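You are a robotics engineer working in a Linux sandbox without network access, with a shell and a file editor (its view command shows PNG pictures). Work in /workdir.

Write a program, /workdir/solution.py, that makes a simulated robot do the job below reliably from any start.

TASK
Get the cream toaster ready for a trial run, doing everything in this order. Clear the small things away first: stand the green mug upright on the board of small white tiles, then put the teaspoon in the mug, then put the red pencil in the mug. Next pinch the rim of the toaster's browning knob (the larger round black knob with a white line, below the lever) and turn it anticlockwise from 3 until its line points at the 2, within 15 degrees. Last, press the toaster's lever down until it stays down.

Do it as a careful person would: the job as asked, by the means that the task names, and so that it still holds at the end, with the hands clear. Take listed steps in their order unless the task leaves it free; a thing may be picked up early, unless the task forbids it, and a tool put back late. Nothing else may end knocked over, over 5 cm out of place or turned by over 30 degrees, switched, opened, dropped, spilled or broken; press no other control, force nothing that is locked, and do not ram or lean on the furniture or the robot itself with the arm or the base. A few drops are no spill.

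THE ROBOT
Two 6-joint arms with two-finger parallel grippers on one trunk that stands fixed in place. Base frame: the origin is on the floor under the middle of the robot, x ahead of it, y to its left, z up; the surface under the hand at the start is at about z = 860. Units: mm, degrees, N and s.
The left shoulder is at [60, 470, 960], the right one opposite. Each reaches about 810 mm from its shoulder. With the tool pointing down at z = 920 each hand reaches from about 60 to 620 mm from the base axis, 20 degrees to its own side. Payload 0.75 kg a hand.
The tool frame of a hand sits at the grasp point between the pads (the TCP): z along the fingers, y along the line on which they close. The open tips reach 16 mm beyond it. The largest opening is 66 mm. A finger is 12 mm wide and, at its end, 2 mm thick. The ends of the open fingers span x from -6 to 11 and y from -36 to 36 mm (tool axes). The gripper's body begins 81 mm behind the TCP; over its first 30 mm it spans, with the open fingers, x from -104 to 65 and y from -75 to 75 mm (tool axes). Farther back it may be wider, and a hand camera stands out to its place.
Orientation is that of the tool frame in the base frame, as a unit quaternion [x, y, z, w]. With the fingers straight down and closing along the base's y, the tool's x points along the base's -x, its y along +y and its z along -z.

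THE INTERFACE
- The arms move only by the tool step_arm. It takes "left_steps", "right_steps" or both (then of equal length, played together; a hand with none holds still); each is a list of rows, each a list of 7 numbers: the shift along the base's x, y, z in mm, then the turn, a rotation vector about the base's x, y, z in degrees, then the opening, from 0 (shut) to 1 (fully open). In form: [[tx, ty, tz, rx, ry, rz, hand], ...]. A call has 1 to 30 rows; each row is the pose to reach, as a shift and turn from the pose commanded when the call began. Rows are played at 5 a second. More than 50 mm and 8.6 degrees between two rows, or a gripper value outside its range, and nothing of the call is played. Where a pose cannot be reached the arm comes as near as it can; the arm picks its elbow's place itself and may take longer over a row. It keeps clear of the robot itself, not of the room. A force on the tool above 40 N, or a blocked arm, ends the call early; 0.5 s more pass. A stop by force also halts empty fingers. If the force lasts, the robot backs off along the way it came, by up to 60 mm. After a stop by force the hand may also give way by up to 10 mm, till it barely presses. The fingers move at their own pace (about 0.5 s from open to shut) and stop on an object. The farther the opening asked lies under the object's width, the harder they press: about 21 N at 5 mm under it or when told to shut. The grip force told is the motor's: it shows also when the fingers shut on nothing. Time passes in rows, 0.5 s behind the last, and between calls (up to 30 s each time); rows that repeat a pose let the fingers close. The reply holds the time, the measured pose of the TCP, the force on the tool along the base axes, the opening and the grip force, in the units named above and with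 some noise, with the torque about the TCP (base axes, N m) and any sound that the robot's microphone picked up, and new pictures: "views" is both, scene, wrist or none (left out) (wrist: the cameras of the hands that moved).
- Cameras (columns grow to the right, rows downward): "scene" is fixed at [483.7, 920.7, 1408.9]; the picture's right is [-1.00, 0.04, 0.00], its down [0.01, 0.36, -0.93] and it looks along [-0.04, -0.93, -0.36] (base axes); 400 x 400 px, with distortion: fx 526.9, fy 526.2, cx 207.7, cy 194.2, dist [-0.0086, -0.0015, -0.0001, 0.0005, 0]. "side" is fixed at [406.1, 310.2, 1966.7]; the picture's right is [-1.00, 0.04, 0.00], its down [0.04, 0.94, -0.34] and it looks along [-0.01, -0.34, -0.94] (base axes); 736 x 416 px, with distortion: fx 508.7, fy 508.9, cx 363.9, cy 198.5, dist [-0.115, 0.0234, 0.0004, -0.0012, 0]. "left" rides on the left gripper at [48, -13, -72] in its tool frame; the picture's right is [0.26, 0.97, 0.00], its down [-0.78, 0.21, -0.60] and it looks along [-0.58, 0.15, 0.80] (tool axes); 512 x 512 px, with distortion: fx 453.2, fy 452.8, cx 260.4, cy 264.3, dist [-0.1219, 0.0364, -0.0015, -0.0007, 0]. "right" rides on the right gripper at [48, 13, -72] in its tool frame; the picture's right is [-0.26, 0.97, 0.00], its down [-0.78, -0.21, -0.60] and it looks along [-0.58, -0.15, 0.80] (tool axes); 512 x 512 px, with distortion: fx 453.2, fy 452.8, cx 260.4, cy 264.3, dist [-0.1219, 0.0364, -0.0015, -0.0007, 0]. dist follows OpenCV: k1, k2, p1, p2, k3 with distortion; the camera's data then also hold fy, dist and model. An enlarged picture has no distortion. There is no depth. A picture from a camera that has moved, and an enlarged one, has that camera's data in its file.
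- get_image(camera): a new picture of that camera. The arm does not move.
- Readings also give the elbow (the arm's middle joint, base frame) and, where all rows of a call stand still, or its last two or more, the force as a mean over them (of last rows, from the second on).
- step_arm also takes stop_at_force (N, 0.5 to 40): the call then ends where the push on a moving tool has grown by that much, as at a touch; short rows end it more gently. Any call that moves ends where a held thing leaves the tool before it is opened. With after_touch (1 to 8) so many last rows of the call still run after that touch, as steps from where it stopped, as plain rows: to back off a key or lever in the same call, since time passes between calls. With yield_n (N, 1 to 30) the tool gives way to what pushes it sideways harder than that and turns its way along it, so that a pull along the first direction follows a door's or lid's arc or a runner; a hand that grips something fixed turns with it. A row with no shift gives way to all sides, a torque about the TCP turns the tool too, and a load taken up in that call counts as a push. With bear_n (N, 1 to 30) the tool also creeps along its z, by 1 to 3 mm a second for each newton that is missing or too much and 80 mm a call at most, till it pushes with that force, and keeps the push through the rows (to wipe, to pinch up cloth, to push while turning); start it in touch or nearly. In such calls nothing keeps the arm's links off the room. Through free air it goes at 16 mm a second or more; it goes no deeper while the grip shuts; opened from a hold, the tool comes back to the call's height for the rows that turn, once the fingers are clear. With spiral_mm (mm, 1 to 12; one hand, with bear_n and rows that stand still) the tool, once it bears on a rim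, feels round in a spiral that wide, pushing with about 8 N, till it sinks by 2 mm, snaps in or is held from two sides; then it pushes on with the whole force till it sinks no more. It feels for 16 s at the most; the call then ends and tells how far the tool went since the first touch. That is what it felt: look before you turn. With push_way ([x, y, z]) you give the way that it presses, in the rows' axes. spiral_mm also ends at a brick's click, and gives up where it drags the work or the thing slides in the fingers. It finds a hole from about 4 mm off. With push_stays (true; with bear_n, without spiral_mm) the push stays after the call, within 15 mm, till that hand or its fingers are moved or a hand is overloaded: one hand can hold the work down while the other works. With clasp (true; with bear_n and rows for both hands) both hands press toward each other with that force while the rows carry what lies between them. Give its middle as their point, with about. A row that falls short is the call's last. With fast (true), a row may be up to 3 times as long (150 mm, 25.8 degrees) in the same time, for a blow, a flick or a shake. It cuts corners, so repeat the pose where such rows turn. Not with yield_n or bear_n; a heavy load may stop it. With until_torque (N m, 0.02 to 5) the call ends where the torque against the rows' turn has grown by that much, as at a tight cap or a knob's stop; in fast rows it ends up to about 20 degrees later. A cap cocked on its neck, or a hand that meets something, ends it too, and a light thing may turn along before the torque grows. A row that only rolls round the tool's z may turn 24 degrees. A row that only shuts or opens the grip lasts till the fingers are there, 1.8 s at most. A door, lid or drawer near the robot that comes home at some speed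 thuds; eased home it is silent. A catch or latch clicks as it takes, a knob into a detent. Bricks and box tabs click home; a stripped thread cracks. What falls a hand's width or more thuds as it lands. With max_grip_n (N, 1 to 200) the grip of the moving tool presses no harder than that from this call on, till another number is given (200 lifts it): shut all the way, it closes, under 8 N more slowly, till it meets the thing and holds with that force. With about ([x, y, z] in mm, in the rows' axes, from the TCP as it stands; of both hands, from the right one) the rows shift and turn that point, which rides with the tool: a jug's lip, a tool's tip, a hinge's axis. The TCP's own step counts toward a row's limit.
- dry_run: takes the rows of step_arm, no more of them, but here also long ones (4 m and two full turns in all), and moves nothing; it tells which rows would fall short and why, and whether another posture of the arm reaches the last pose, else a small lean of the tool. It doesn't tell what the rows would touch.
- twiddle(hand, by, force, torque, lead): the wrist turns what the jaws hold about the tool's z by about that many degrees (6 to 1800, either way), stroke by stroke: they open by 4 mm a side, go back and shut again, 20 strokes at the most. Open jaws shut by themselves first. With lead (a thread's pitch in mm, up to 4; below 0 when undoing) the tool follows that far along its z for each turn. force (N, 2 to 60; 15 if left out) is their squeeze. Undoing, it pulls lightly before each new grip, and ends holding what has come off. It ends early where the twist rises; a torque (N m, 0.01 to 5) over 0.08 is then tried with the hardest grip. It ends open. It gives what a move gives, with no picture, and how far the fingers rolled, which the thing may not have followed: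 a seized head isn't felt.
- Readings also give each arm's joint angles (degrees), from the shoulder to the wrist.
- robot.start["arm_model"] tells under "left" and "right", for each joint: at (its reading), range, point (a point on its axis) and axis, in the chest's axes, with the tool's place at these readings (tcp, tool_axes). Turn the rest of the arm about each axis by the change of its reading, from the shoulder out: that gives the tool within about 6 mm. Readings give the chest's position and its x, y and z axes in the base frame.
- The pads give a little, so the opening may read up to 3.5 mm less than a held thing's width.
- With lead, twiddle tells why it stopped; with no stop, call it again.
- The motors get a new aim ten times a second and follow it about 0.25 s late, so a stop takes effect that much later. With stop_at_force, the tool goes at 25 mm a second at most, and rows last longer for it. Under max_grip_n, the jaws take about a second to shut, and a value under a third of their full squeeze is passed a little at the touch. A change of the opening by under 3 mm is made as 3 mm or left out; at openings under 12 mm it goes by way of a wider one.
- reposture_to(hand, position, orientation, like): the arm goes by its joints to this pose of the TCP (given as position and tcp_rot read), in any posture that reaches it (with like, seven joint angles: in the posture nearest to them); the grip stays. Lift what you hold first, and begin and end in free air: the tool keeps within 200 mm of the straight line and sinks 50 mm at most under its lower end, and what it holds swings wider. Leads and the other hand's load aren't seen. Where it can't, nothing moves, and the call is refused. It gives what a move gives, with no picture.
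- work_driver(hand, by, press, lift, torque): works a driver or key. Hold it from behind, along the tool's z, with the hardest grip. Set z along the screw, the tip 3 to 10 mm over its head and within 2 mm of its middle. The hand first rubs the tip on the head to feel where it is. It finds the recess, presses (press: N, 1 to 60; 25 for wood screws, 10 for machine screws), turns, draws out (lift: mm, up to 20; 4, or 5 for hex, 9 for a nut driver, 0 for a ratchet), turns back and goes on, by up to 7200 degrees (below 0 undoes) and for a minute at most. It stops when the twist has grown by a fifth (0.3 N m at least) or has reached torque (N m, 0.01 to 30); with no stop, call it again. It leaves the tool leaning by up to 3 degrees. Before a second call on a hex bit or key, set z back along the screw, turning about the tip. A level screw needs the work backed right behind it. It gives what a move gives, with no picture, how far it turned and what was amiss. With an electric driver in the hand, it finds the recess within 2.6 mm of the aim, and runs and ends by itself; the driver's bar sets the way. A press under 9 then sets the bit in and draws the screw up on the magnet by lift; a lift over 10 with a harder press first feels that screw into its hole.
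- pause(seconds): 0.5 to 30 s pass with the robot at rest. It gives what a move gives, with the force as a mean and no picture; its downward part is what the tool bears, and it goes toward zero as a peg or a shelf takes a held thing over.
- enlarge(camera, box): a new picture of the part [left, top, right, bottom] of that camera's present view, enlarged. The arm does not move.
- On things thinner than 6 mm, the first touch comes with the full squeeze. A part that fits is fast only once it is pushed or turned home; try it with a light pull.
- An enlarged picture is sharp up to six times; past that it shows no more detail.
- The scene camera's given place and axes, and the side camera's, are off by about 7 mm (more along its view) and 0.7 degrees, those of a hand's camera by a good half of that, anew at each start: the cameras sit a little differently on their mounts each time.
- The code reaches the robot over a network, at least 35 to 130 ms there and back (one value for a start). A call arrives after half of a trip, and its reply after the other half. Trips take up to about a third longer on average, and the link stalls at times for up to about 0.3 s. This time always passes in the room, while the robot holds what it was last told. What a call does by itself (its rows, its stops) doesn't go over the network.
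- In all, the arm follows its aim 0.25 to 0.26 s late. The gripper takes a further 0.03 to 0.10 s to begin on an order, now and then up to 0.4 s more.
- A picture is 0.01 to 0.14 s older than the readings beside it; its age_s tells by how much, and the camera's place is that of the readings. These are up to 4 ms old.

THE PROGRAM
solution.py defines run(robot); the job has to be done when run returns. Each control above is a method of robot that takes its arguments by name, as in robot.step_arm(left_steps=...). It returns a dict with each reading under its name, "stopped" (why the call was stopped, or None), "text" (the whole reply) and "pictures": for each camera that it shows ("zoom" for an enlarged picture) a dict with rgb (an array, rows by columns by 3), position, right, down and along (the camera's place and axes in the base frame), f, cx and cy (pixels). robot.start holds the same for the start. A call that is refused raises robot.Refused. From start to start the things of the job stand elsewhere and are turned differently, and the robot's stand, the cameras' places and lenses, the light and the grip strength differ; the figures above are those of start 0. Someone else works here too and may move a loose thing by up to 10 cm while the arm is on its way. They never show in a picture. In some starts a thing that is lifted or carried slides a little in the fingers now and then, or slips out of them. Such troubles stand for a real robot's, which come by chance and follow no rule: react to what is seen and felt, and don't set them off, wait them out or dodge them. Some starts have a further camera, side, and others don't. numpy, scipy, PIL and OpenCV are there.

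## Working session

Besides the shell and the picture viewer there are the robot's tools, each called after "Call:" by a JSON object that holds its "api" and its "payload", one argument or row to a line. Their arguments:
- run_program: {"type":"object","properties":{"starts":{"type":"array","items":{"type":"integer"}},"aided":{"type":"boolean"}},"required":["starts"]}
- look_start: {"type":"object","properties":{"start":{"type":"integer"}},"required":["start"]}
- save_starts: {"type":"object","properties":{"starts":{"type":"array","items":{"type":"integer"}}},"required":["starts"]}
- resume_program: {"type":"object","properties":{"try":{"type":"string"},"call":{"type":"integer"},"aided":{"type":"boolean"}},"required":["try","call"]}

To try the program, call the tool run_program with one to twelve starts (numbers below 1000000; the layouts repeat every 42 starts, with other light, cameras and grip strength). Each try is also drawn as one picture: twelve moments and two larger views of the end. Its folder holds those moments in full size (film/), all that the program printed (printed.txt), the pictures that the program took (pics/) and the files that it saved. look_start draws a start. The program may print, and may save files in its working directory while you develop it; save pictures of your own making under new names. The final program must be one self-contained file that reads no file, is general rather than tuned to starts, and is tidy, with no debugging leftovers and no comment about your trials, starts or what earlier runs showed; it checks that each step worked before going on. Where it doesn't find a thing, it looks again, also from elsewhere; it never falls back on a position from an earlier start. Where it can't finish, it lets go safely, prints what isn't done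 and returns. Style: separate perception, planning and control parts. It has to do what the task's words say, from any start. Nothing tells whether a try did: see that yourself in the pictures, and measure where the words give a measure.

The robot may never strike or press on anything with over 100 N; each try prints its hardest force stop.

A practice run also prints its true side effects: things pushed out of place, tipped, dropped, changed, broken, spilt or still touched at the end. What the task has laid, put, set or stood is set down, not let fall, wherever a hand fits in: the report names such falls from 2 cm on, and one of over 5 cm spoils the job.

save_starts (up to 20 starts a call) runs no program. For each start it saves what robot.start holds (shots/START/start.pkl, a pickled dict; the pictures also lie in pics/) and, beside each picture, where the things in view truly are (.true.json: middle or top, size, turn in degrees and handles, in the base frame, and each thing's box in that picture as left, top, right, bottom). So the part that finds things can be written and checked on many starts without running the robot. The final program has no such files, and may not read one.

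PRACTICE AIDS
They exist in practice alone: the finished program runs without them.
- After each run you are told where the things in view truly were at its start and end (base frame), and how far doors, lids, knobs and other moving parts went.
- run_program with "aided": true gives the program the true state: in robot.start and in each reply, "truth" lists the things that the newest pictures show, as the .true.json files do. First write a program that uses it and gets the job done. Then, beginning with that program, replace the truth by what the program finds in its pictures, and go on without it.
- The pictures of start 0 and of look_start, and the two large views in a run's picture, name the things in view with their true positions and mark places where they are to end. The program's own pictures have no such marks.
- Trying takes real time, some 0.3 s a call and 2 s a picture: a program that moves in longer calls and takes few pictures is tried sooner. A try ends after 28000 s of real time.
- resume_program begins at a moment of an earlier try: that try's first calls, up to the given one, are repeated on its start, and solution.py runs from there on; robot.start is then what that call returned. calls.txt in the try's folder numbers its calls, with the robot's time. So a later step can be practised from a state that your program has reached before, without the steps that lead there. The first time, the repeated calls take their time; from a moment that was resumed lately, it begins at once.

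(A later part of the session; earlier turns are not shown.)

```bash
cd /workdir; cat src/p1_base.py src/p4_control.py
```

```text
"""Get the toaster ready: mug on the tile board, spoon and pencil in the mug, knob to 2, lever down.

Units are mm, degrees and N. A pose is a 4x4 matrix in the base frame; most helpers also take stacks of them.
"""
from collections import namedtuple
from contextlib import suppress
from functools import partial

import cv2
import numpy as np
from scipy.optimize import least_squares
from scipy.spatial import ConvexHull
from scipy.spatial.transform import Rotation

# ======================================================================================================
# Sizes of the things
# ======================================================================================================

BENCH = 860.0                   # height of the bench top
CLUTTER = 35.0                  # low things on the bench stay under this height
WORK_AREA = (260, 800, -500, 480)

BOARD_HALF = (120.0, 90.0)
BOARD_HEIGHT = 22.0
TILE_PITCH = (77.0, 59.0)
GROUT = 3.8

# The mug's frame lies in the middle of its foot, with x towards the handle.
MUG_RADIUS = 39.0
MUG_HEIGHT = 95.0
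MUG_WALL = 4.0
MUG_FLOOR = 7.0
MUG_HANDLE = 77.0

# The toaster's frame lies on the bench under the knob, with x into the toaster.
TOASTER_MIDDLE = (141.0, 30.0)
TOASTER_HALF = (134.0, 85.0)
TOASTER_HEIGHT = 190.0
TOASTER_FACE = 6.5
KNOB_HEIGHT = 37.5
KNOB_FRONT = -4.5
KNOB_RADIUS = 11.3
KNOB_GOAL = 50.0                # the numeral 2, clockwise from the top
BUTTON_ASIDE = 60.0
LEVER_ASIDE = 30.0
LEVER_FRONT = -16.0
LEVER_TOP = 162.0
LEVER_TRAVEL = 76.0

# Lengthwise place, half width and height of the lying spoon (bowl ahead) and of the pencil's red part.
SPOON_SHAPE = np.array([(-70, 3, 1.5), (-58, 4.7, 1.5), (-45, 4.3, 2.5), (-25, 3.3, 5), (0, 2.5, 8.5), (20, 2.3, 11.5),
                        (27, 5, 10), (35, 11.5, 9.5), (47, 14.3, 9.5), (60, 12, 9.5), (70, 3, 10)])
PENCIL_SHAPE = np.array([(-70, 3.6, 3.6), (70, 3.6, 3.6)])

# Half a stick's length, where along it to pinch, the height of its axis, the yaws under which it looks the same,
# and the cues by which it shows on the bench and inside the mug.
Stick = namedtuple("Stick", "half pinch axis likenesses shape cue cue_inside")
STICKS = {"spoon": Stick(70.0, -44.0, 6.0, (0,), SPOON_SHAPE, "slim", "streak"),
          "pencil": Stick(86.0, -52.0, 3.6, (0, 180), PENCIL_SHAPE, "red", "red")}


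# ======================================================================================================
# Geometry
# ======================================================================================================

def identity(shape=()):
    return np.tile(np.eye(4), tuple(shape) + (1, 1))


def turn(axis, degrees):
    """Rotation about the x, y or z axis."""
    angle = np.radians(degrees)
    i, j = {"x": (1, 2), "y": (2, 0), "z": (0, 1)}[axis]
    pose = identity(np.shape(angle))
    pose[..., i, i] = pose[..., j, j] = np.cos(angle)
    pose[..., j, i] = np.sin(angle)
    pose[..., i, j] = -np.sin(angle)
    return pose


def shift(x=0.0, y=0.0, z=0.0):
    vector = np.stack(np.broadcast_arrays(x, y, z), -1)
    pose = identity(vector.shape[:-1])
    pose[..., :3, 3] = vector
    return pose


def placed(x, y, z, yaw):
    return shift(x, y, z) @ turn("z", yaw)


def from_step(step):
    """The pose of a shift followed by a rotation vector."""
    pose = shift(*step[:3])
    pose[:3, :3] = Rotation.from_rotvec(step[3:], degrees=True).as_matrix()
    return pose


def step_between(start, end):
    """Shift and rotation vector, along the base axes, that lead from one pose to another."""
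    change = end[..., :3, :3] @ np.swapaxes(start[..., :3, :3], -1, -2)
    return np.concatenate([origin(end) - origin(start), Rotation.from_matrix(change).as_rotvec(degrees=True)], -1)


def stepped(pose, step):
    """The pose after a shift and a rotation about its own origin, both along the base axes."""
    result = from_step(step) @ pose
    result[:3, 3] = origin(pose) + step[:3]
    return result


def origin(pose):
    return pose[..., :3, 3]


def yaw_of(pose):
    return np.degrees(np.arctan2(pose[..., 1, 0], pose[..., 0, 0]))


def inverse(pose):
    result = identity(pose.shape[:-2])
    result[..., :3, :3] = np.swapaxes(pose[..., :3, :3], -1, -2)
    result[..., :3, 3] = -(origin(pose)[..., None, :] @ pose[..., :3, :3])[..., 0, :]
    return result


def carry(pose, points):
    """Points given in a pose's frame, in the frame that the pose is given in."""
    return np.asarray(points, float) @ np.swapaxes(pose[..., :3, :3], -1, -2) + origin(pose)[..., None, :]


def raised(pose, height):
    return shift(z=height) @ pose


def backed(pose, distance):
    return pose @ shift(z=-distance)


def pointing(azimuth, pitch, roll=0.0):
    """Orientation whose z points along an azimuth, pitched down; unrolled, a hand's camera is underneath."""
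    return turn("z", azimuth) @ turn("y", pitch) @ turn("x", roll) @ turn("y", 90.0)


def norm(vectors):
    return np.linalg.norm(vectors, axis=-1)


def wrapped(degrees):
    return (degrees + 180.0) % 360.0 - 180.0


def grid(*axes):
    """All combinations of the given values, one to a row."""
    return np.stack(np.meshgrid(*axes, indexing="ij"), -1).reshape(-1, len(axes)).astype(float)


def ramp(values, zero, one):
    return np.clip((values - zero) / (one - zero), 0.0, 1.0)


class Setback(Exception):
    """An attempt did not work out; the step may be tried again."""


class Blocked(Setback):
    """A move ended because the force on the tool read too high."""


# ======================================================================================================
# Control
# ======================================================================================================

SAG = np.array([0.0, 0.17, 0.085, 0.5, 0.3, 0.0])          # degrees a joint gives per N m of weight
FRICTION = np.array([0.17, 0.52, 0.5, 0.16, 0.25, 0.18])   # degrees a moving joint trails its aim
LOADED_FRICTION = np.array([0.0, 0.06, 0.0, 0.0, 0.0, 0.0])
STRETCHED = 80.0                                           # elbow angle under which friction can read as a push
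FEEL_STEP = 4.0
PUSH_STEP = 7.0
HARDEST_PUSH = 65.0                                        # mm by which an aim may lie beyond what the tool touches


def stairs(start, end, heading, rise):
    """Postures, and the way each joint is pushed in them, that move shoulder and elbow by turns.

    When the two move against each other in a stretched arm, their friction reads as a large force on the tool.
    Here the one that raises the hand goes first, while the other is pushed the same way, too weakly to follow.
    """
    rising = 1 if heading[1] < 0 else 2
    up, down = heading.copy(), heading.copy()
    up[1:3], down[1:3] = -0.6, 0.6
    up[rising], down[3 - rising] = -1, 1
    corners = np.linspace(start, end, 2 + int(np.abs(end - start)[1:3].max() / rise))
    for last, goal in zip(corners, corners[1:]):
        high = last.copy()
        high[[rising, 4]] += (goal - last)[rising] * np.array([1, -1])
        yield from ((last, up), (high, up), (high, up), (high, down), (goal, down), (goal, down))


class Arm:
    """Moves one arm along joint paths, making up for its soft, sticking joints."""

    def __init__(self, robot, side):
        self.robot, self.side = robot, side
        self.reply = robot.start
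        self.chain = Chain(side, inverse(self._read_pose()) @ camera_pose(robot.start["pictures"][side]))
        self.opening = FULL_OPENING
        self.load = ()
        self.lean = np.zeros(6)
        self.heading = np.ones(6)
        self.trim = np.zeros((2, 6))
        self.wary_below = 0.0
        self.aim = None
        self.tints = []

    # -------------------------------------------------------------------------------------- readings

    def _read_pose(self):
        pose = shift(*self.reply[self.side + "_position"])
        pose[:3, :3] = Rotation.from_quat(self.reply[self.side + "_tcp_rot"]).as_matrix()
        return pose

    @property
    def readings(self):
        """Joint angles as the motors tell them; the tool's pose gives them more finely than their own list."""
        listed = np.delete(self.reply[self.side + "_joint angles"], 2)
        solved = self.chain.solve(self._read_pose())
        return solved if (np.abs(solved - listed) < 3).all() else listed

    @property
    def joints(self):
        return self.readings + self.chain.offsets

    @property
    def pose(self):
        return self.chain.forward(self.joints)

    @property
    def width(self):
        return self.reply[self.side + "_grip_width"]

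    def view(self):
        """A new picture from the hand's camera, with the fingers masked."""
        picture = self.robot.get_image(camera=self.side)["pictures"][self.side]
        fingers = [carry(self.pose, corners) for corners in finger_corners(self.width)]
        return View(picture, self.pose @ self.chain.mount, self.tints, fingers)

    # -------------------------------------------------------------------------------------- commands

    def _call(self, control, **arguments):
        try:
            self.reply = control(**arguments)
        except self.robot.Refused as refusal:
            raise Setback(f"the {self.side} arm was refused a move: {refusal}") from refusal

    def _known_aim(self):
        """The commanded pose; if it is not known, the pose that the arm is in is commanded first."""
        for _ in range(3):
            if self.aim is None:
                pose, posture = self._read_pose(), list(self.reply[self.side + "_joint angles"])
                self._call(self.robot.reposture_to, hand=self.side, position=origin(pose).tolist(), like=posture,
                           orientation=Rotation.from_matrix(pose[:3, :3]).as_quat().tolist())
                self.aim = None if self.reply["stopped"] else pose
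        return self._read_pose() if self.aim is None else self.aim

    def _play(self, aims):
        """Play commanded poses as rows."""
        for part in np.split(np.array(aims), range(30, len(aims), 30)):
            rows = np.c_[step_between(self._known_aim(), part), np.full(len(part), self.opening / FULL_OPENING)]
            self._call(self.robot.step_arm, views="none", **{self.side + "_steps": rows.tolist()})
            trouble = self.reply["stopped"] or ("out of reach" if "out of reach" in self.reply["text"] else None)
            self.aim = None if trouble else part[-1]
            if trouble:
                raise (Blocked if "force on the tool" in trouble else Setback)(f"the {self.side} arm reports: {trouble}")

    def _lag(self, joints, push):
        """How far each joint comes to rest from its aim, given the way it is pushed."""
        weight = self.chain.gravity(joints)
        learned = (self.trim[0] * (1 + push) + self.trim[1] * (1 - push)) / 2
        return SAG * weight - push * (FRICTION + LOADED_FRICTION * np.abs(weight)) + learned

    def _aims(self, goals, free):
        """The poses to command so that the joints pass through some postures."""
        aims, last = [self._known_aim()], self.joints
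        for goal in goals:
            moving = np.abs(goal - last) > 0.06
            self.heading = np.where(moving, np.sign(goal - last), self.heading)
            by_turns = goal[2] < self.wary_below and self.heading[1] != self.heading[2]
            for joints, push in stairs(last, goal, self.heading, 2.5 if free else 0.8) if by_turns else [(goal, self.heading)]:
                previous = aims[-1]
                step = step_between(previous, self.chain.forward(joints - self.chain.offsets - self._lag(joints, push) + self.lean))
                parts = 1 + int(max(norm(step[:3]) / 48, norm(step[3:]) / 8.3))
                aims += [stepped(previous, step * share) for share in np.arange(1, parts + 1) / parts]
            last = np.where(moving, goal, last)
        return aims[1:] + aims[-1:]

    def follow(self, path, speed=150.0, free=True):
        """Move along the corners of a joint path; in free air, learn from the miss."""
        start = self.joints
        goals = eased(self.chain, np.vstack([start, path]), speed)
        for tries_left in (2, 1, 0):
            try:
                self._play(self._aims(goals, free))
                break
            except Blocked:
                if not tries_left or self.joints[2] > STRETCHED:
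                    raise
                self.wary_below = max(self.wary_below, self.joints[2] + 12)
                goals = goals[effort(self.joints, goals).argmin():]
        if free and not len(self.load):
            miss = 0.8 * np.clip(self.joints - goals[-1], -1, 1) * (np.abs(goals - start).max(0) > 0.06)
            self.trim = np.clip(self.trim + miss * [self.heading > 0, self.heading < 0], -1.5, 1.5)

    def settle(self, goal, tolerance=1.0):
        """Correct the tool's pose in free air until it is at the goal."""
        for _ in range(4):
            miss = step_between(self.pose, goal)
            if norm(miss[:3]) < tolerance and norm(miss[3:]) < tolerance:
                return
            self.follow(plan_line(self.chain, self.pose, goal)[-1:])

    def glide(self, *goals, speed=70.0, free=True):
        """Move the tool in straight lines through some poses."""
        lines = [plan_line(self.chain, start, end)[1:] for start, end in zip((self.pose, *goals), goals)]
        self.follow(np.vstack(lines), speed, free)

    def feel_to(self, goal, way=(0, 0, -1), early=1.0, beyond=2.0):
        """Feel along a direction, from short of a pose, until the tool or its load meets something.

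        The aim is left a little beyond the touch, or short of it; returns the shift from the pose to that aim.
        """
        def along(distance):
            return shift(*np.multiply(way, distance))

        def depth():
            return (origin(self.pose) - origin(goal)) @ way

        self.glide(along(-early) @ goal, speed=45.0, free=False)
        for aim in np.arange(FEEL_STEP - early, 13, FEEL_STEP):
            before = depth()
            self.glide(along(aim) @ goal, free=False)
            print('    feel',aim,(depth()-before).round(1),depth().round(1))
            if depth() - before < FEEL_STEP / 2 and depth() < aim - 4.5:
                break
        offset = along(depth() + beyond)
        self.glide(offset @ goal, free=False)
        print('    eased',depth().round(1),self.reply[self.side+'_wrist_force'])
        return offset

    def push_down(self, start, travel):
        """Push straight down from a pose against a resistance, leaning ever harder, until the way ends."""
        try:
            for _ in range(30):
                depth = start[2, 3] - self.pose[2, 3]
                goal = self.chain.solve(shift(z=-depth - PUSH_STEP) @ start)
                self.follow(goal[None], 60.0, free=False)
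                self.lean += 0.6 * (goal - self.joints)
                advance = start[2, 3] - self.pose[2, 3] - depth
                overreach = self.pose[2, 3] - self.chain.forward(goal + self.lean)[2, 3]
                print('   push',depth.round(1),advance.round(1),overreach.round(1),step_between(start,self.pose),self.reply[self.side+'_wrist_force'])
                if depth > travel + 12 or overreach > HARDEST_PUSH or (depth > travel - 5 and advance < 0.5):
                    return
        finally:
            self.lean = np.zeros(6)

    def grip(self, opening):
        """Open or shut the fingers without moving the arm; returns the width that they come to."""
        self.opening = opening
        try:
            self._play([self._known_aim()] * 3)
        except Blocked:
            self._play([self._known_aim()] * 3)
        return self.width
```

```bash
cd /workdir; cat src/p2_vision.py
```

```text
# ======================================================================================================
# Perception
# ======================================================================================================

def camera_pose(picture):
    pose = shift(*picture["position"])
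    pose[:3, :3] = Rotation.from_matrix(np.c_[picture["right"], picture["down"], picture["along"]]).as_matrix()
    return pose


def swivelled(camera, seen, true):
    """A camera's pose, turned on the spot so that what it placed at one point comes to lie at another."""
    rotation = Rotation.align_vectors(true - origin(camera), seen - origin(camera))[0]
    return stepped(camera, np.r_[0, 0, 0, rotation.as_rotvec(degrees=True)])


def finger_corners(opening):
    """Corners of both fingers in the tool frame, with a small margin."""
    sections = ((17, -3.5, 9.5, -1.2, 3.5), (-30, -22, 21, 1, 21), (-46, -28, 31, 2, 25))
    finger = np.array([(x, opening / 2 + y, z) for z, *sides in sections for x in sides[:2] for y in sides[2:]])
    return [finger, finger * (1, -1, 1)]


class View:
    """An undistorted picture, its camera's pose, and colour cues measured against the bench's wood.

    The list of tints gathers the wood's colour in all pictures of the same camera.
    """

    def __init__(self, picture, pose, tints, hidden=()):
        self.pose = pose
        self.focal = np.array([picture["f"], picture.get("fy", picture["f"])])
        self.centre = np.array([picture["cx"], picture["cy"]])
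        matrix = np.vstack([np.c_[np.diag(self.focal), self.centre], (0, 0, 1)])
        distortion = np.array(picture.get("dist", np.zeros(5)), float)
        self.rgb = cv2.undistort(picture["rgb"], matrix, distortion).astype(np.float32)
        self.valid = (cv2.undistort(np.ones(self.rgb.shape[:2], np.float32), matrix, distortion) > 0.99).astype(np.uint8)
        for corners in hidden:
            cv2.fillConvexPoly(self.valid, cv2.convexHull(self.project(corners).astype(np.int32)), 0)
        self.cues = self._colour_cues(tints)

    def _colour_cues(self, tints):
        red, green, blue = np.moveaxis(np.log(cv2.GaussianBlur(self.rgb, (0, 0), 0.8) + 4), -1, 0)
        warmth, greenness = red - blue, green - (red + blue) / 2
        wood = (np.abs(warmth - 0.53) < 0.24) & (np.abs(greenness - 0.06) < 0.07) & (green > 4.3) & (self.valid > 0)
        enough = wood.sum() > 2000
        if enough:
            tints.append((np.median(warmth[wood]), np.median(greenness[wood])))
        tint = np.median(tints or [(0.5, 0.06)], 0)
        warmth, greenness = warmth - tint[0], greenness - tint[1]
        light = green - (np.median(green[wood]) if enough else 5.0)
        grey = ramp(-warmth, 0.08, 0.24) * ramp(greenness, 0.2, 0.1)
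        white = grey * ramp(light, -0.15, 0.1)
        dent, ridge = (cv2.morphologyEx(light, kind, np.ones((11, 11), np.uint8))
                       for kind in (cv2.MORPH_BLACKHAT, cv2.MORPH_TOPHAT))
        spoon_wide = int(36 * self.focal[0] * max(-self.pose[2, 2], 0.3) / (self.eye[2] - BENCH)) | 1
        cues = {"grey": grey,
                "slim": cv2.morphologyEx(grey, cv2.MORPH_TOPHAT, np.ones((spoon_wide, spoon_wide), np.uint8)),
                "white": white,
                "groove": ramp(dent, 0.04, 0.12) * white,
                "streak": ramp(dent + ridge, 0.08, 0.2),
                "green": ramp(greenness, 0.06, 0.22),
                "red": ramp(-greenness, 0.08, 0.25),
                "dark": ramp(-light, 0.2, 0.8),
                "seen": np.ones_like(grey)}
        return {name: (cue * self.valid).astype(np.float32) for name, cue in cues.items()}

    @property
    def eye(self):
        return origin(self.pose)

    def project(self, points):
        local = (points - self.eye) @ self.pose[:3, :3]
        return np.clip(local[..., :2] / np.maximum(local[..., 2:], 1.0), -9, 9) * self.focal + self.centre

    def pixels_per_mm(self, point):
        return self.focal[0] / norm(point - self.eye)

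    def sample(self, image, points):
        """An image's values where points in space show in it; zero outside."""
        pixels = self.project(points).astype(np.float32).reshape(-1, points.shape[-2], 2)
        parts = [cv2.remap(image, pixels[i:i + 30000], None, cv2.INTER_LINEAR) for i in range(0, len(pixels), 30000)]
        return np.concatenate(parts).reshape(points.shape[:-1])

    def shows(self, points):
        return self.sample(self.cues["seen"], points) > 0.9


def scores(view, pattern, poses, blur=0.0, count=None):
    """How well a pattern, a list of (cue, weight, points), fits at each pose."""
    sigma = max(0.3, blur * view.pixels_per_mm(np.median(origin(poses), 0)))
    total = 0.0
    for cue, weight, points in pattern:
        image = cv2.GaussianBlur(view.cues[cue], (0, 0), sigma)
        some = points[np.random.default_rng(0).permutation(len(points))[:count]]
        parts = np.array_split(poses, 1 + len(poses) * len(some) // 500000)
        total = total + weight * np.concatenate([view.sample(image, carry(part, some)).mean(1) for part in parts])
    return total


def search(view, pattern, area, ground, yaws, step):
    """The level pose on the ground at which a pattern fits best, and its score, found from coarse to fine.

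    Without yaws, the pattern's x axis is kept turned towards the camera.
    """
    def poses(trials):
        x, y, yaw = trials.T
        return placed(x, y, ground(x, y), yaw if len(yaws) else np.degrees(np.arctan2(view.eye[1] - y, view.eye[0] - x)))

    spots = grid(np.arange(area[0], area[1] + 1e-6, step), np.arange(area[2], area[3] + 1e-6, step), [0])
    if len(spots) > 400:
        spots = spots[view.shows(carry(poses(spots), pattern[0][2][::7])).any(1)]
    if not len(spots):
        return None, 0.0
    trials = (spots[:, None] + grid([0], [0], yaws if len(yaws) else [0])).reshape(-1, 3)
    stride = np.array([step, step, yaws[1] - yaws[0] if len(yaws) else 0])
    around = grid(*[(-1, 0, 1) if size else (0,) for size in stride])
    count, keep = 40, 150
    while True:
        fits = scores(view, pattern, poses(trials), stride[0] / 3, count)
        best = trials[np.argsort(-fits)[:keep]]
        if stride[0] < 0.3:
            return poses(best)[0], fits.max()
        stride = stride * 0.6
        trials = np.unique((best[:, None] + around * stride).reshape(-1, 3).round(3), axis=0)
        count, keep = count * 3, max(3, keep // 3)


def level(height):
    """A ground of one height."""
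    return lambda x, y: np.full(np.shape(x), height)


def area_around(point, reach):
    return point[0] - reach, point[0] + reach, point[1] - reach, point[1] + reach


# ------------------------------------------------------------------------------------------ tile board

def find_board(view, area, _ground=None):
    points = grid(np.arange(-140, 141, 7), np.arange(-112, 113, 7), [0])
    inside = (np.abs(points[:, :2]) < np.array(BOARD_HALF) - 3).all(1)
    joints = np.vstack([grid(np.array([-0.5, 0.5]) * TILE_PITCH[0], np.arange(-84, 85, 4), [0]),
                        grid(np.arange(-112, 113, 4), np.array([-0.5, 0.5]) * TILE_PITCH[1], [0])])
    pattern = [("white", 0.5, points[inside]), ("white", -0.3, points[~inside]),
               ("groove", 0.8, joints), ("groove", -0.8, points[inside])]
    return search(view, pattern, area, level(BENCH + BOARD_HEIGHT), np.arange(0, 180, 8), 11)


def tile_edges():
    """Points along the edges of all tiles, and the directions that lead off the tiles there."""
    half = (np.array([*TILE_PITCH, GROUT]) - GROUT) / 2
    middles = grid((-1, 0, 1), (-1, 0, 1), [0]) * (*TILE_PITCH, 0)
    sides = np.array([(1, 0, 0), (-1, 0, 0), (0, 1, 0), (0, -1, 0)], float)
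    edges = [(middle + (side + side[[1, 0, 2]] * along) * half, side)
             for middle in middles for side in sides for along in np.linspace(-0.76, 0.76, 8)]
    return map(np.array, zip(*edges))


def measure_board(view, board):
    """All six freedoms of the board's pose, fitted to the edges of its tiles; None if they do not fit."""
    points, normals = tile_edges()
    blue = cv2.GaussianBlur(view.rgb[..., 2], (0, 0), 0.7) * view.valid
    white = np.percentile(view.sample(blue, carry(board, 0.8 * points)), 80)
    for reach in (16, 10, 6, 3, 2, 2):
        offsets = np.arange(-reach - 0.6, reach + 0.61, 0.2)
        lines = carry(board, points[:, None] + normals[:, None] * offsets[:, None])
        profile = view.sample(blue, lines)
        inner, outer = profile[:, :-6], profile[:, 6:]
        fall = (inner - outer) * (inner > 0.65 * white) * (outer > 0.35 * white) * view.shows(lines).all(1)[:, None]
        rating = np.minimum(fall, 0.06 * white) * np.exp(-(offsets[3:-3] / reach) ** 2) if reach > 3 else fall
        found = fall.max(1) > 0.03 * white
        if found.sum() < 130:
            return None
        edges = lines[np.arange(len(lines)), rating.argmax(1) + 3][found]

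        def misfit(step):
            eye, *seen = carry(inverse(board @ from_step(step)), np.vstack([view.eye, edges]))
            rays = np.array(seen) - eye
            hits = eye - rays * (eye[2] / rays[:, 2:])
            return np.r_[((hits - points[found]) * normals[found]).sum(1), step * reach / (60, 60, 60, 15, 15, 15)]

        fit = least_squares(misfit, np.zeros(6), loss="cauchy", f_scale=reach / 6, max_nfev=12)
        board = board @ from_step(fit.x)
    return board if (np.abs(fit.fun[:-6]) < 0.6).sum() > 125 else None


# ------------------------------------------------------------------------------------------ mug

def rings(radii, heights, count=48):
    """Points on level circles round the z axis."""
    radius, height, angle = grid(radii, heights, np.linspace(0, 2 * np.pi, count, endpoint=False)).T
    return np.c_[radius * np.cos(angle), radius * np.sin(angle), height]


def rim_pattern():
    lip, glaze = rings((34.5, 35.5, 36.5), [MUG_HEIGHT]), rings((38, 38.7), [MUG_HEIGHT - 0.7])
    return [("green", 0.5, glaze), ("grey", -0.3, glaze), ("grey", 0.2, lip), ("green", -0.3, lip)]


def find_rim(view, mug, reach):
    """The mug's rim near a pose, even if partly hidden: the pose that fits, and the share of the lip that shows there."""
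    pose, _ = search(view, rim_pattern(), area_around(origin(mug), reach), level(mug[2, 3]), (), 2)
    lip, beyond = (carry(pose, rings([radius], [MUG_HEIGHT])) for radius in (36, 39))
    blue = cv2.GaussianBlur(view.rgb[..., 2], (0, 0), 0.7)
    in_view = view.shows(lip) & view.shows(beyond)
    bright = (view.sample(blue, lip) > 1.1 * view.sample(blue, beyond)) & (view.sample(view.cues["grey"], lip) > 0.5)
    return shift(*(origin(pose) - origin(mug))) @ mug, (bright & in_view).sum() / max(in_view.sum(), 16)


def find_mug(view, area, ground):
    """An upright mug: grey inside its rim, green on the rim's outer edge and on the wall that faces the camera."""
    inside, wall = rings((10, 22, 32), [MUG_HEIGHT], 16), rings([MUG_RADIUS], np.arange(12, 90, 12), 24)
    wall = wall[wall[:, 0] > 0.4 * MUG_RADIUS]
    beside = grid([0], (-56, -48, 48, 56), np.arange(30, 100, 12))
    body = [("grey", 0.3, inside), ("green", -0.5, inside), ("green", 0.3, wall), ("grey", -0.2, wall), ("green", -0.2, beside)]
    pose, score = search(view, body + rim_pattern(), area, ground, (), 4)
    if pose is None:
        return None, 0.0
    pose, _ = find_rim(view, pose, 4)
    return pose @ turn("z", handle_yaw(view, pose)), score


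def handle_yaw(view, mug):
    """The way the handle points, from the green that shows beside the mug's body."""
    yaws = np.arange(0, 360, 5.0)
    arc = np.radians(np.arange(-70, 71, 10))
    handle = np.c_[40 + 33 * np.cos(arc), 0 * arc, 52 + 30 * np.sin(arc)]
    total = 0.0
    for aside, weight, expected in ((-3, 1, 0.5), (3, 1, 0.5), (-20, -0.5, 0), (20, -0.5, 0)):
        points = carry(mug @ turn("z", yaws), handle + (0, aside, 0))
        rays = (points - view.eye)[..., None, :]
        levels = mug[2, 3] + np.linspace(0, MUG_HEIGHT, 12)[:, None]
        crossings = view.eye + rays * (levels - view.eye[2]) / rays[..., 2:]
        beside = norm(crossings[..., :2] - origin(mug)[:2]).min(-1) > MUG_RADIUS + 2
        total = total + weight * ((view.sample(view.cues["green"], points) - expected) * beside * view.shows(points)).sum(1)
    return yaws[total.argmax()]


# ------------------------------------------------------------------------------------------ spoon and pencil

def find_stick(stick, view, area, ground):
    """A long thin thing lying on a surface, with free surface along both its sides."""
    shape, yaws = stick.shape, np.arange(0, 360 / len(stick.likenesses), 7.5)
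    along, across = grid(np.arange(shape[0, 0] - 8, shape[-1, 0] + 8.1, 2.0), np.linspace(-1, 1, 9)).T
    half, height = (np.interp(along, shape[:, 0], shape[:, column]) for column in (1, 2))
    within = (along >= shape[0, 0]) & (along <= shape[-1, 0])
    body = np.c_[along, 0.85 * across * half, height]
    beside = np.c_[along, np.sign(across) * (half + 7 * np.abs(across)), height][across != 0]
    ends = np.vstack([body[~within]] * 2)
    return search(view, [(stick.cue, 1.0, body[within]), (stick.cue, -2.0, np.vstack([beside, ends]))], area, ground, yaws, 8)


def stick_lies_at(stick, view, pose):
    """Whether the part of a stick that is in view shows at about a pose."""
    along = np.arange(stick.shape[0, 0] + 6, stick.shape[-1, 0] - 5, 2)
    spine = np.c_[along, 0 * along, np.interp(along, stick.shape[:, 0], stick.shape[:, 2])]
    aside, yaw = grid(np.arange(-8, 8.1, 1), np.arange(-6, 6.1, 2)).T
    points = carry(pose @ placed(0, aside, 0, yaw), spine)
    return (view.sample(view.cues[stick.cue], points).sum(1) / np.maximum(view.shows(points).sum(1), 8)).max() > 0.5


def stick_inside(view, mug, cue):
    """How clearly a line of some cue leads from the mug's floor up to its rim."""
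    floor = rings((0, 10, 19, 27), [MUG_FLOOR + 4], 16)[:, None, None]
    lines = floor + (rings([32], [MUG_HEIGHT], 90)[:, None] - floor) * np.linspace(0, 1, 24)[:, None]
    points = carry(mug, lines.reshape(-1, 24, 3))
    rays = points - view.eye
    entries = view.eye + rays * (mug[2, 3] + MUG_HEIGHT - view.eye[2]) / rays[..., 2:]
    open_to_view = (norm(entries[..., :2] - origin(mug)[:2]) < 31) & view.shows(points)
    spacing = norm(entries[:, -1] - entries[:, 0]) / 23
    covered = (view.sample(view.cues[cue], points) * open_to_view).sum(1) * spacing
    return (covered / np.maximum(open_to_view.sum(1) * spacing, 30)).max()


def bare(view, points):
    """Whether points on the bench show plain wood."""
    return view.shows(points) & (np.max([view.sample(view.cues[cue], points) for cue in ("grey", "green", "red")], 0) < 0.6)


# ------------------------------------------------------------------------------------------ toaster

def disc(depths, aside, radii):
    """Points on circles round an axis like the knob's, in the toaster's frame."""
    return rings(radii, depths, 24)[:, [2, 0, 1]] + (0, aside, KNOB_HEIGHT)


def outline(eye, corners, gap):
    """Points just inside and just outside the silhouette of a convex part, as seen from an eye."""
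    middle = corners.mean(0)
    axis = (middle - eye) / norm(middle - eye)
    flat = eye + (corners - eye) * ((middle - eye) @ axis / ((corners - eye) @ axis))[:, None]
    first = np.cross(axis, (0, 0, 1))
    angles = np.linspace(0, 2 * np.pi, 36, endpoint=False)[:, None]
    normals = (np.cos(angles) * first + np.sin(angles) * np.cross(axis, first)) / norm(first)
    rim = flat[(flat @ normals.T).argmax(0)]
    return [np.vstack([rim + sign * share * gap * normals for share in (0.3, 0.65, 1)]) for sign in (-1, 1)]


def find_toaster_top(view, area, ground):
    """The toaster roughly, by the two dark slots in its pale top."""
    points = grid(np.arange(-108, 109, 6), np.arange(-66, 67, 4), [0])
    along, aside = np.abs(points[:, :2]).T
    slots, border = (along < 80) & (np.abs(aside - 28) < 14), (along > 92) | (aside > 54)
    points += (*TOASTER_MIDDLE, TOASTER_HEIGHT)
    walls = grid(np.arange(-90, 91, 30), (-70, 70), (-90, -60, -30)) + (*TOASTER_MIDDLE, TOASTER_HEIGHT)
    pattern = [("dark", 0.6, points[slots]), ("dark", -0.9, points[border]), ("white", 0.2, points[border]),
               ("white", 0.2, walls), ("dark", -0.3, walls)]
    return search(view, pattern, area, ground, np.arange(-40, 41, 10), 10)


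def find_toaster(view, area, ground):
    """The toaster, by the dark knob, button and lever slot on its pale front."""
    def slot(asides):
        return grid([TOASTER_FACE], LEVER_ASIDE + np.array(asides), np.arange(96, 140, 3))

    knob, button = disc([1], 0, (3, 7)), disc([4], BUTTON_ASIDE, (1, 3.5))
    front = np.vstack([grid([TOASTER_FACE], (-10, 4, 56, 70), np.arange(66, 140, 8)),
                       grid([TOASTER_FACE], (24, 32, 40), np.arange(28, 62, 4))])
    rough = [("dark", 0.3, knob), ("dark", 0.2, button), ("dark", 0.3, slot((-2, 0, 2))), ("dark", -0.8, front),
             ("dark", -0.4, disc([TOASTER_FACE], BUTTON_ASIDE, (11, 14))), ("white", 0.2, front)]
    pose, score = search(view, rough, area, ground, np.arange(-40, 41, 10), 8)
    for reach in () if pose is None else (10, 4):
        eye = carry(inverse(pose), [view.eye])[0]
        parts = [(0.45, outline(eye, disc((KNOB_FRONT + 0.5, TOASTER_FACE), 0, [KNOB_RADIUS]), 2.5)),
                 (0.3, outline(eye, disc((3, TOASTER_FACE), BUTTON_ASIDE, [6.2]), 2.5)),
                 (0.25, (slot((-3, -2, -1, 1, 2, 3)), slot((-6, -5, -4, 4, 5, 6))))]
        fine = [("dark", sign * weight, points) for weight, pair in parts for sign, points in zip((1, -1), pair)]
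        pose, score = search(view, fine, area_around(origin(pose), reach), ground, yaw_of(pose) + np.arange(-12, 13, 3), 2)
    return pose, score


def knob_angle(view, toaster):
    """Where the knob's white line points, clockwise from the top; None if it does not show."""
    angle, aside, up = grid(np.arange(0, 360, 2), np.arange(-2, 2.1, 0.5), np.arange(-2, 2.1, 0.5)).T
    poses = toaster @ shift(KNOB_FRONT - 1.5, aside, KNOB_HEIGHT + up) @ turn("x", angle)
    line = grid([0], (-0.7, 0, 0.7), np.linspace(5.2, 9.8, 8))
    flanks = np.vstack([grid([0], (-2.1, 2.1), np.linspace(4.5, 9, 8)), grid([0], (-1, 0, 1), (2, 3.2))])
    light = cv2.GaussianBlur(view.rgb[..., 2], (0, 0), 0.6) * view.valid
    bright, dark = view.sample(light, carry(poses, line)).mean(1), view.sample(light, carry(poses, flanks))
    best = ((bright - 0.7 * dark.mean(1) - 0.3 * dark.max(1)) * (1 - 0.02 * (aside ** 2 + up ** 2))).argmax()
    return angle[best] if bright[best] > 1.4 * dark[best].mean() else None


def lever_drop(view, toaster):
    """How far the lever stands under its top position; None if it does not show."""
    drops = np.arange(-4, LEVER_TRAVEL + 10, 2.0)
    wings = grid((LEVER_FRONT + 4, -6, 0), LEVER_ASIDE + np.array([-13, -10, 10, 13]), (LEVER_TOP - 3, LEVER_TOP - 8))
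    darkness = view.sample(view.cues["dark"], carry(toaster @ shift(z=-drops), wings)).mean(1)
    return np.average(drops, weights=darkness ** 4) if darkness.max() > 0.5 else None


# ------------------------------------------------------------------------------------------ calibration

OFFSET_SPREAD = np.array([1.2, 0.5, 0.5, 2.5, 2.0, 2.5])
MOUNT_SPREAD = np.array([3.0, 3.0, 3.0, 0.35, 0.35, 0.35])


def calibrate(chains, sightings, board):
    """Fit each arm's joint offsets and camera mount, and the board's pose, to sightings of the board.

    A sighting is (chain, joint readings, board's pose in the camera frame). Returns the board and each misfit.
    """
    spread = np.r_[np.tile(np.r_[OFFSET_SPREAD, MOUNT_SPREAD], len(chains)), 50, 50, 10]
    groups = [[s[1:] for s in sightings if s[0] is chain] for chain in chains]

    def board_at(x):
        return board @ placed(x[-3], x[-2], 0, x[-1])

    def misfits(x):
        steps = []
        for chain, group, errors in zip(chains, groups, x[:-3].reshape(-1, 12)):
            if group:
                joints, seen = map(np.array, zip(*group))
                cameras = chain.forward(joints + errors[:6]) @ chain.nominal_mount @ from_step(errors[6:])
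                steps.append(step_between(board_at(x), cameras @ seen) * (1, 1, 1, 3, 3, 3))
        return np.vstack(steps)

    x = np.zeros(len(spread))
    for scale in (10.0, 1.5):
        x = least_squares(lambda x: np.r_[misfits(x).ravel(), 0.6 * x / spread], x, loss="cauchy", f_scale=scale,
                          x_scale=spread, max_nfev=25).x
    for chain, errors in zip(chains, x[:-3].reshape(-1, 12)):
        chain.offsets, chain.mount = errors[:6], chain.nominal_mount @ from_step(errors[6:])
    return board_at(x), norm(misfits(x))
```

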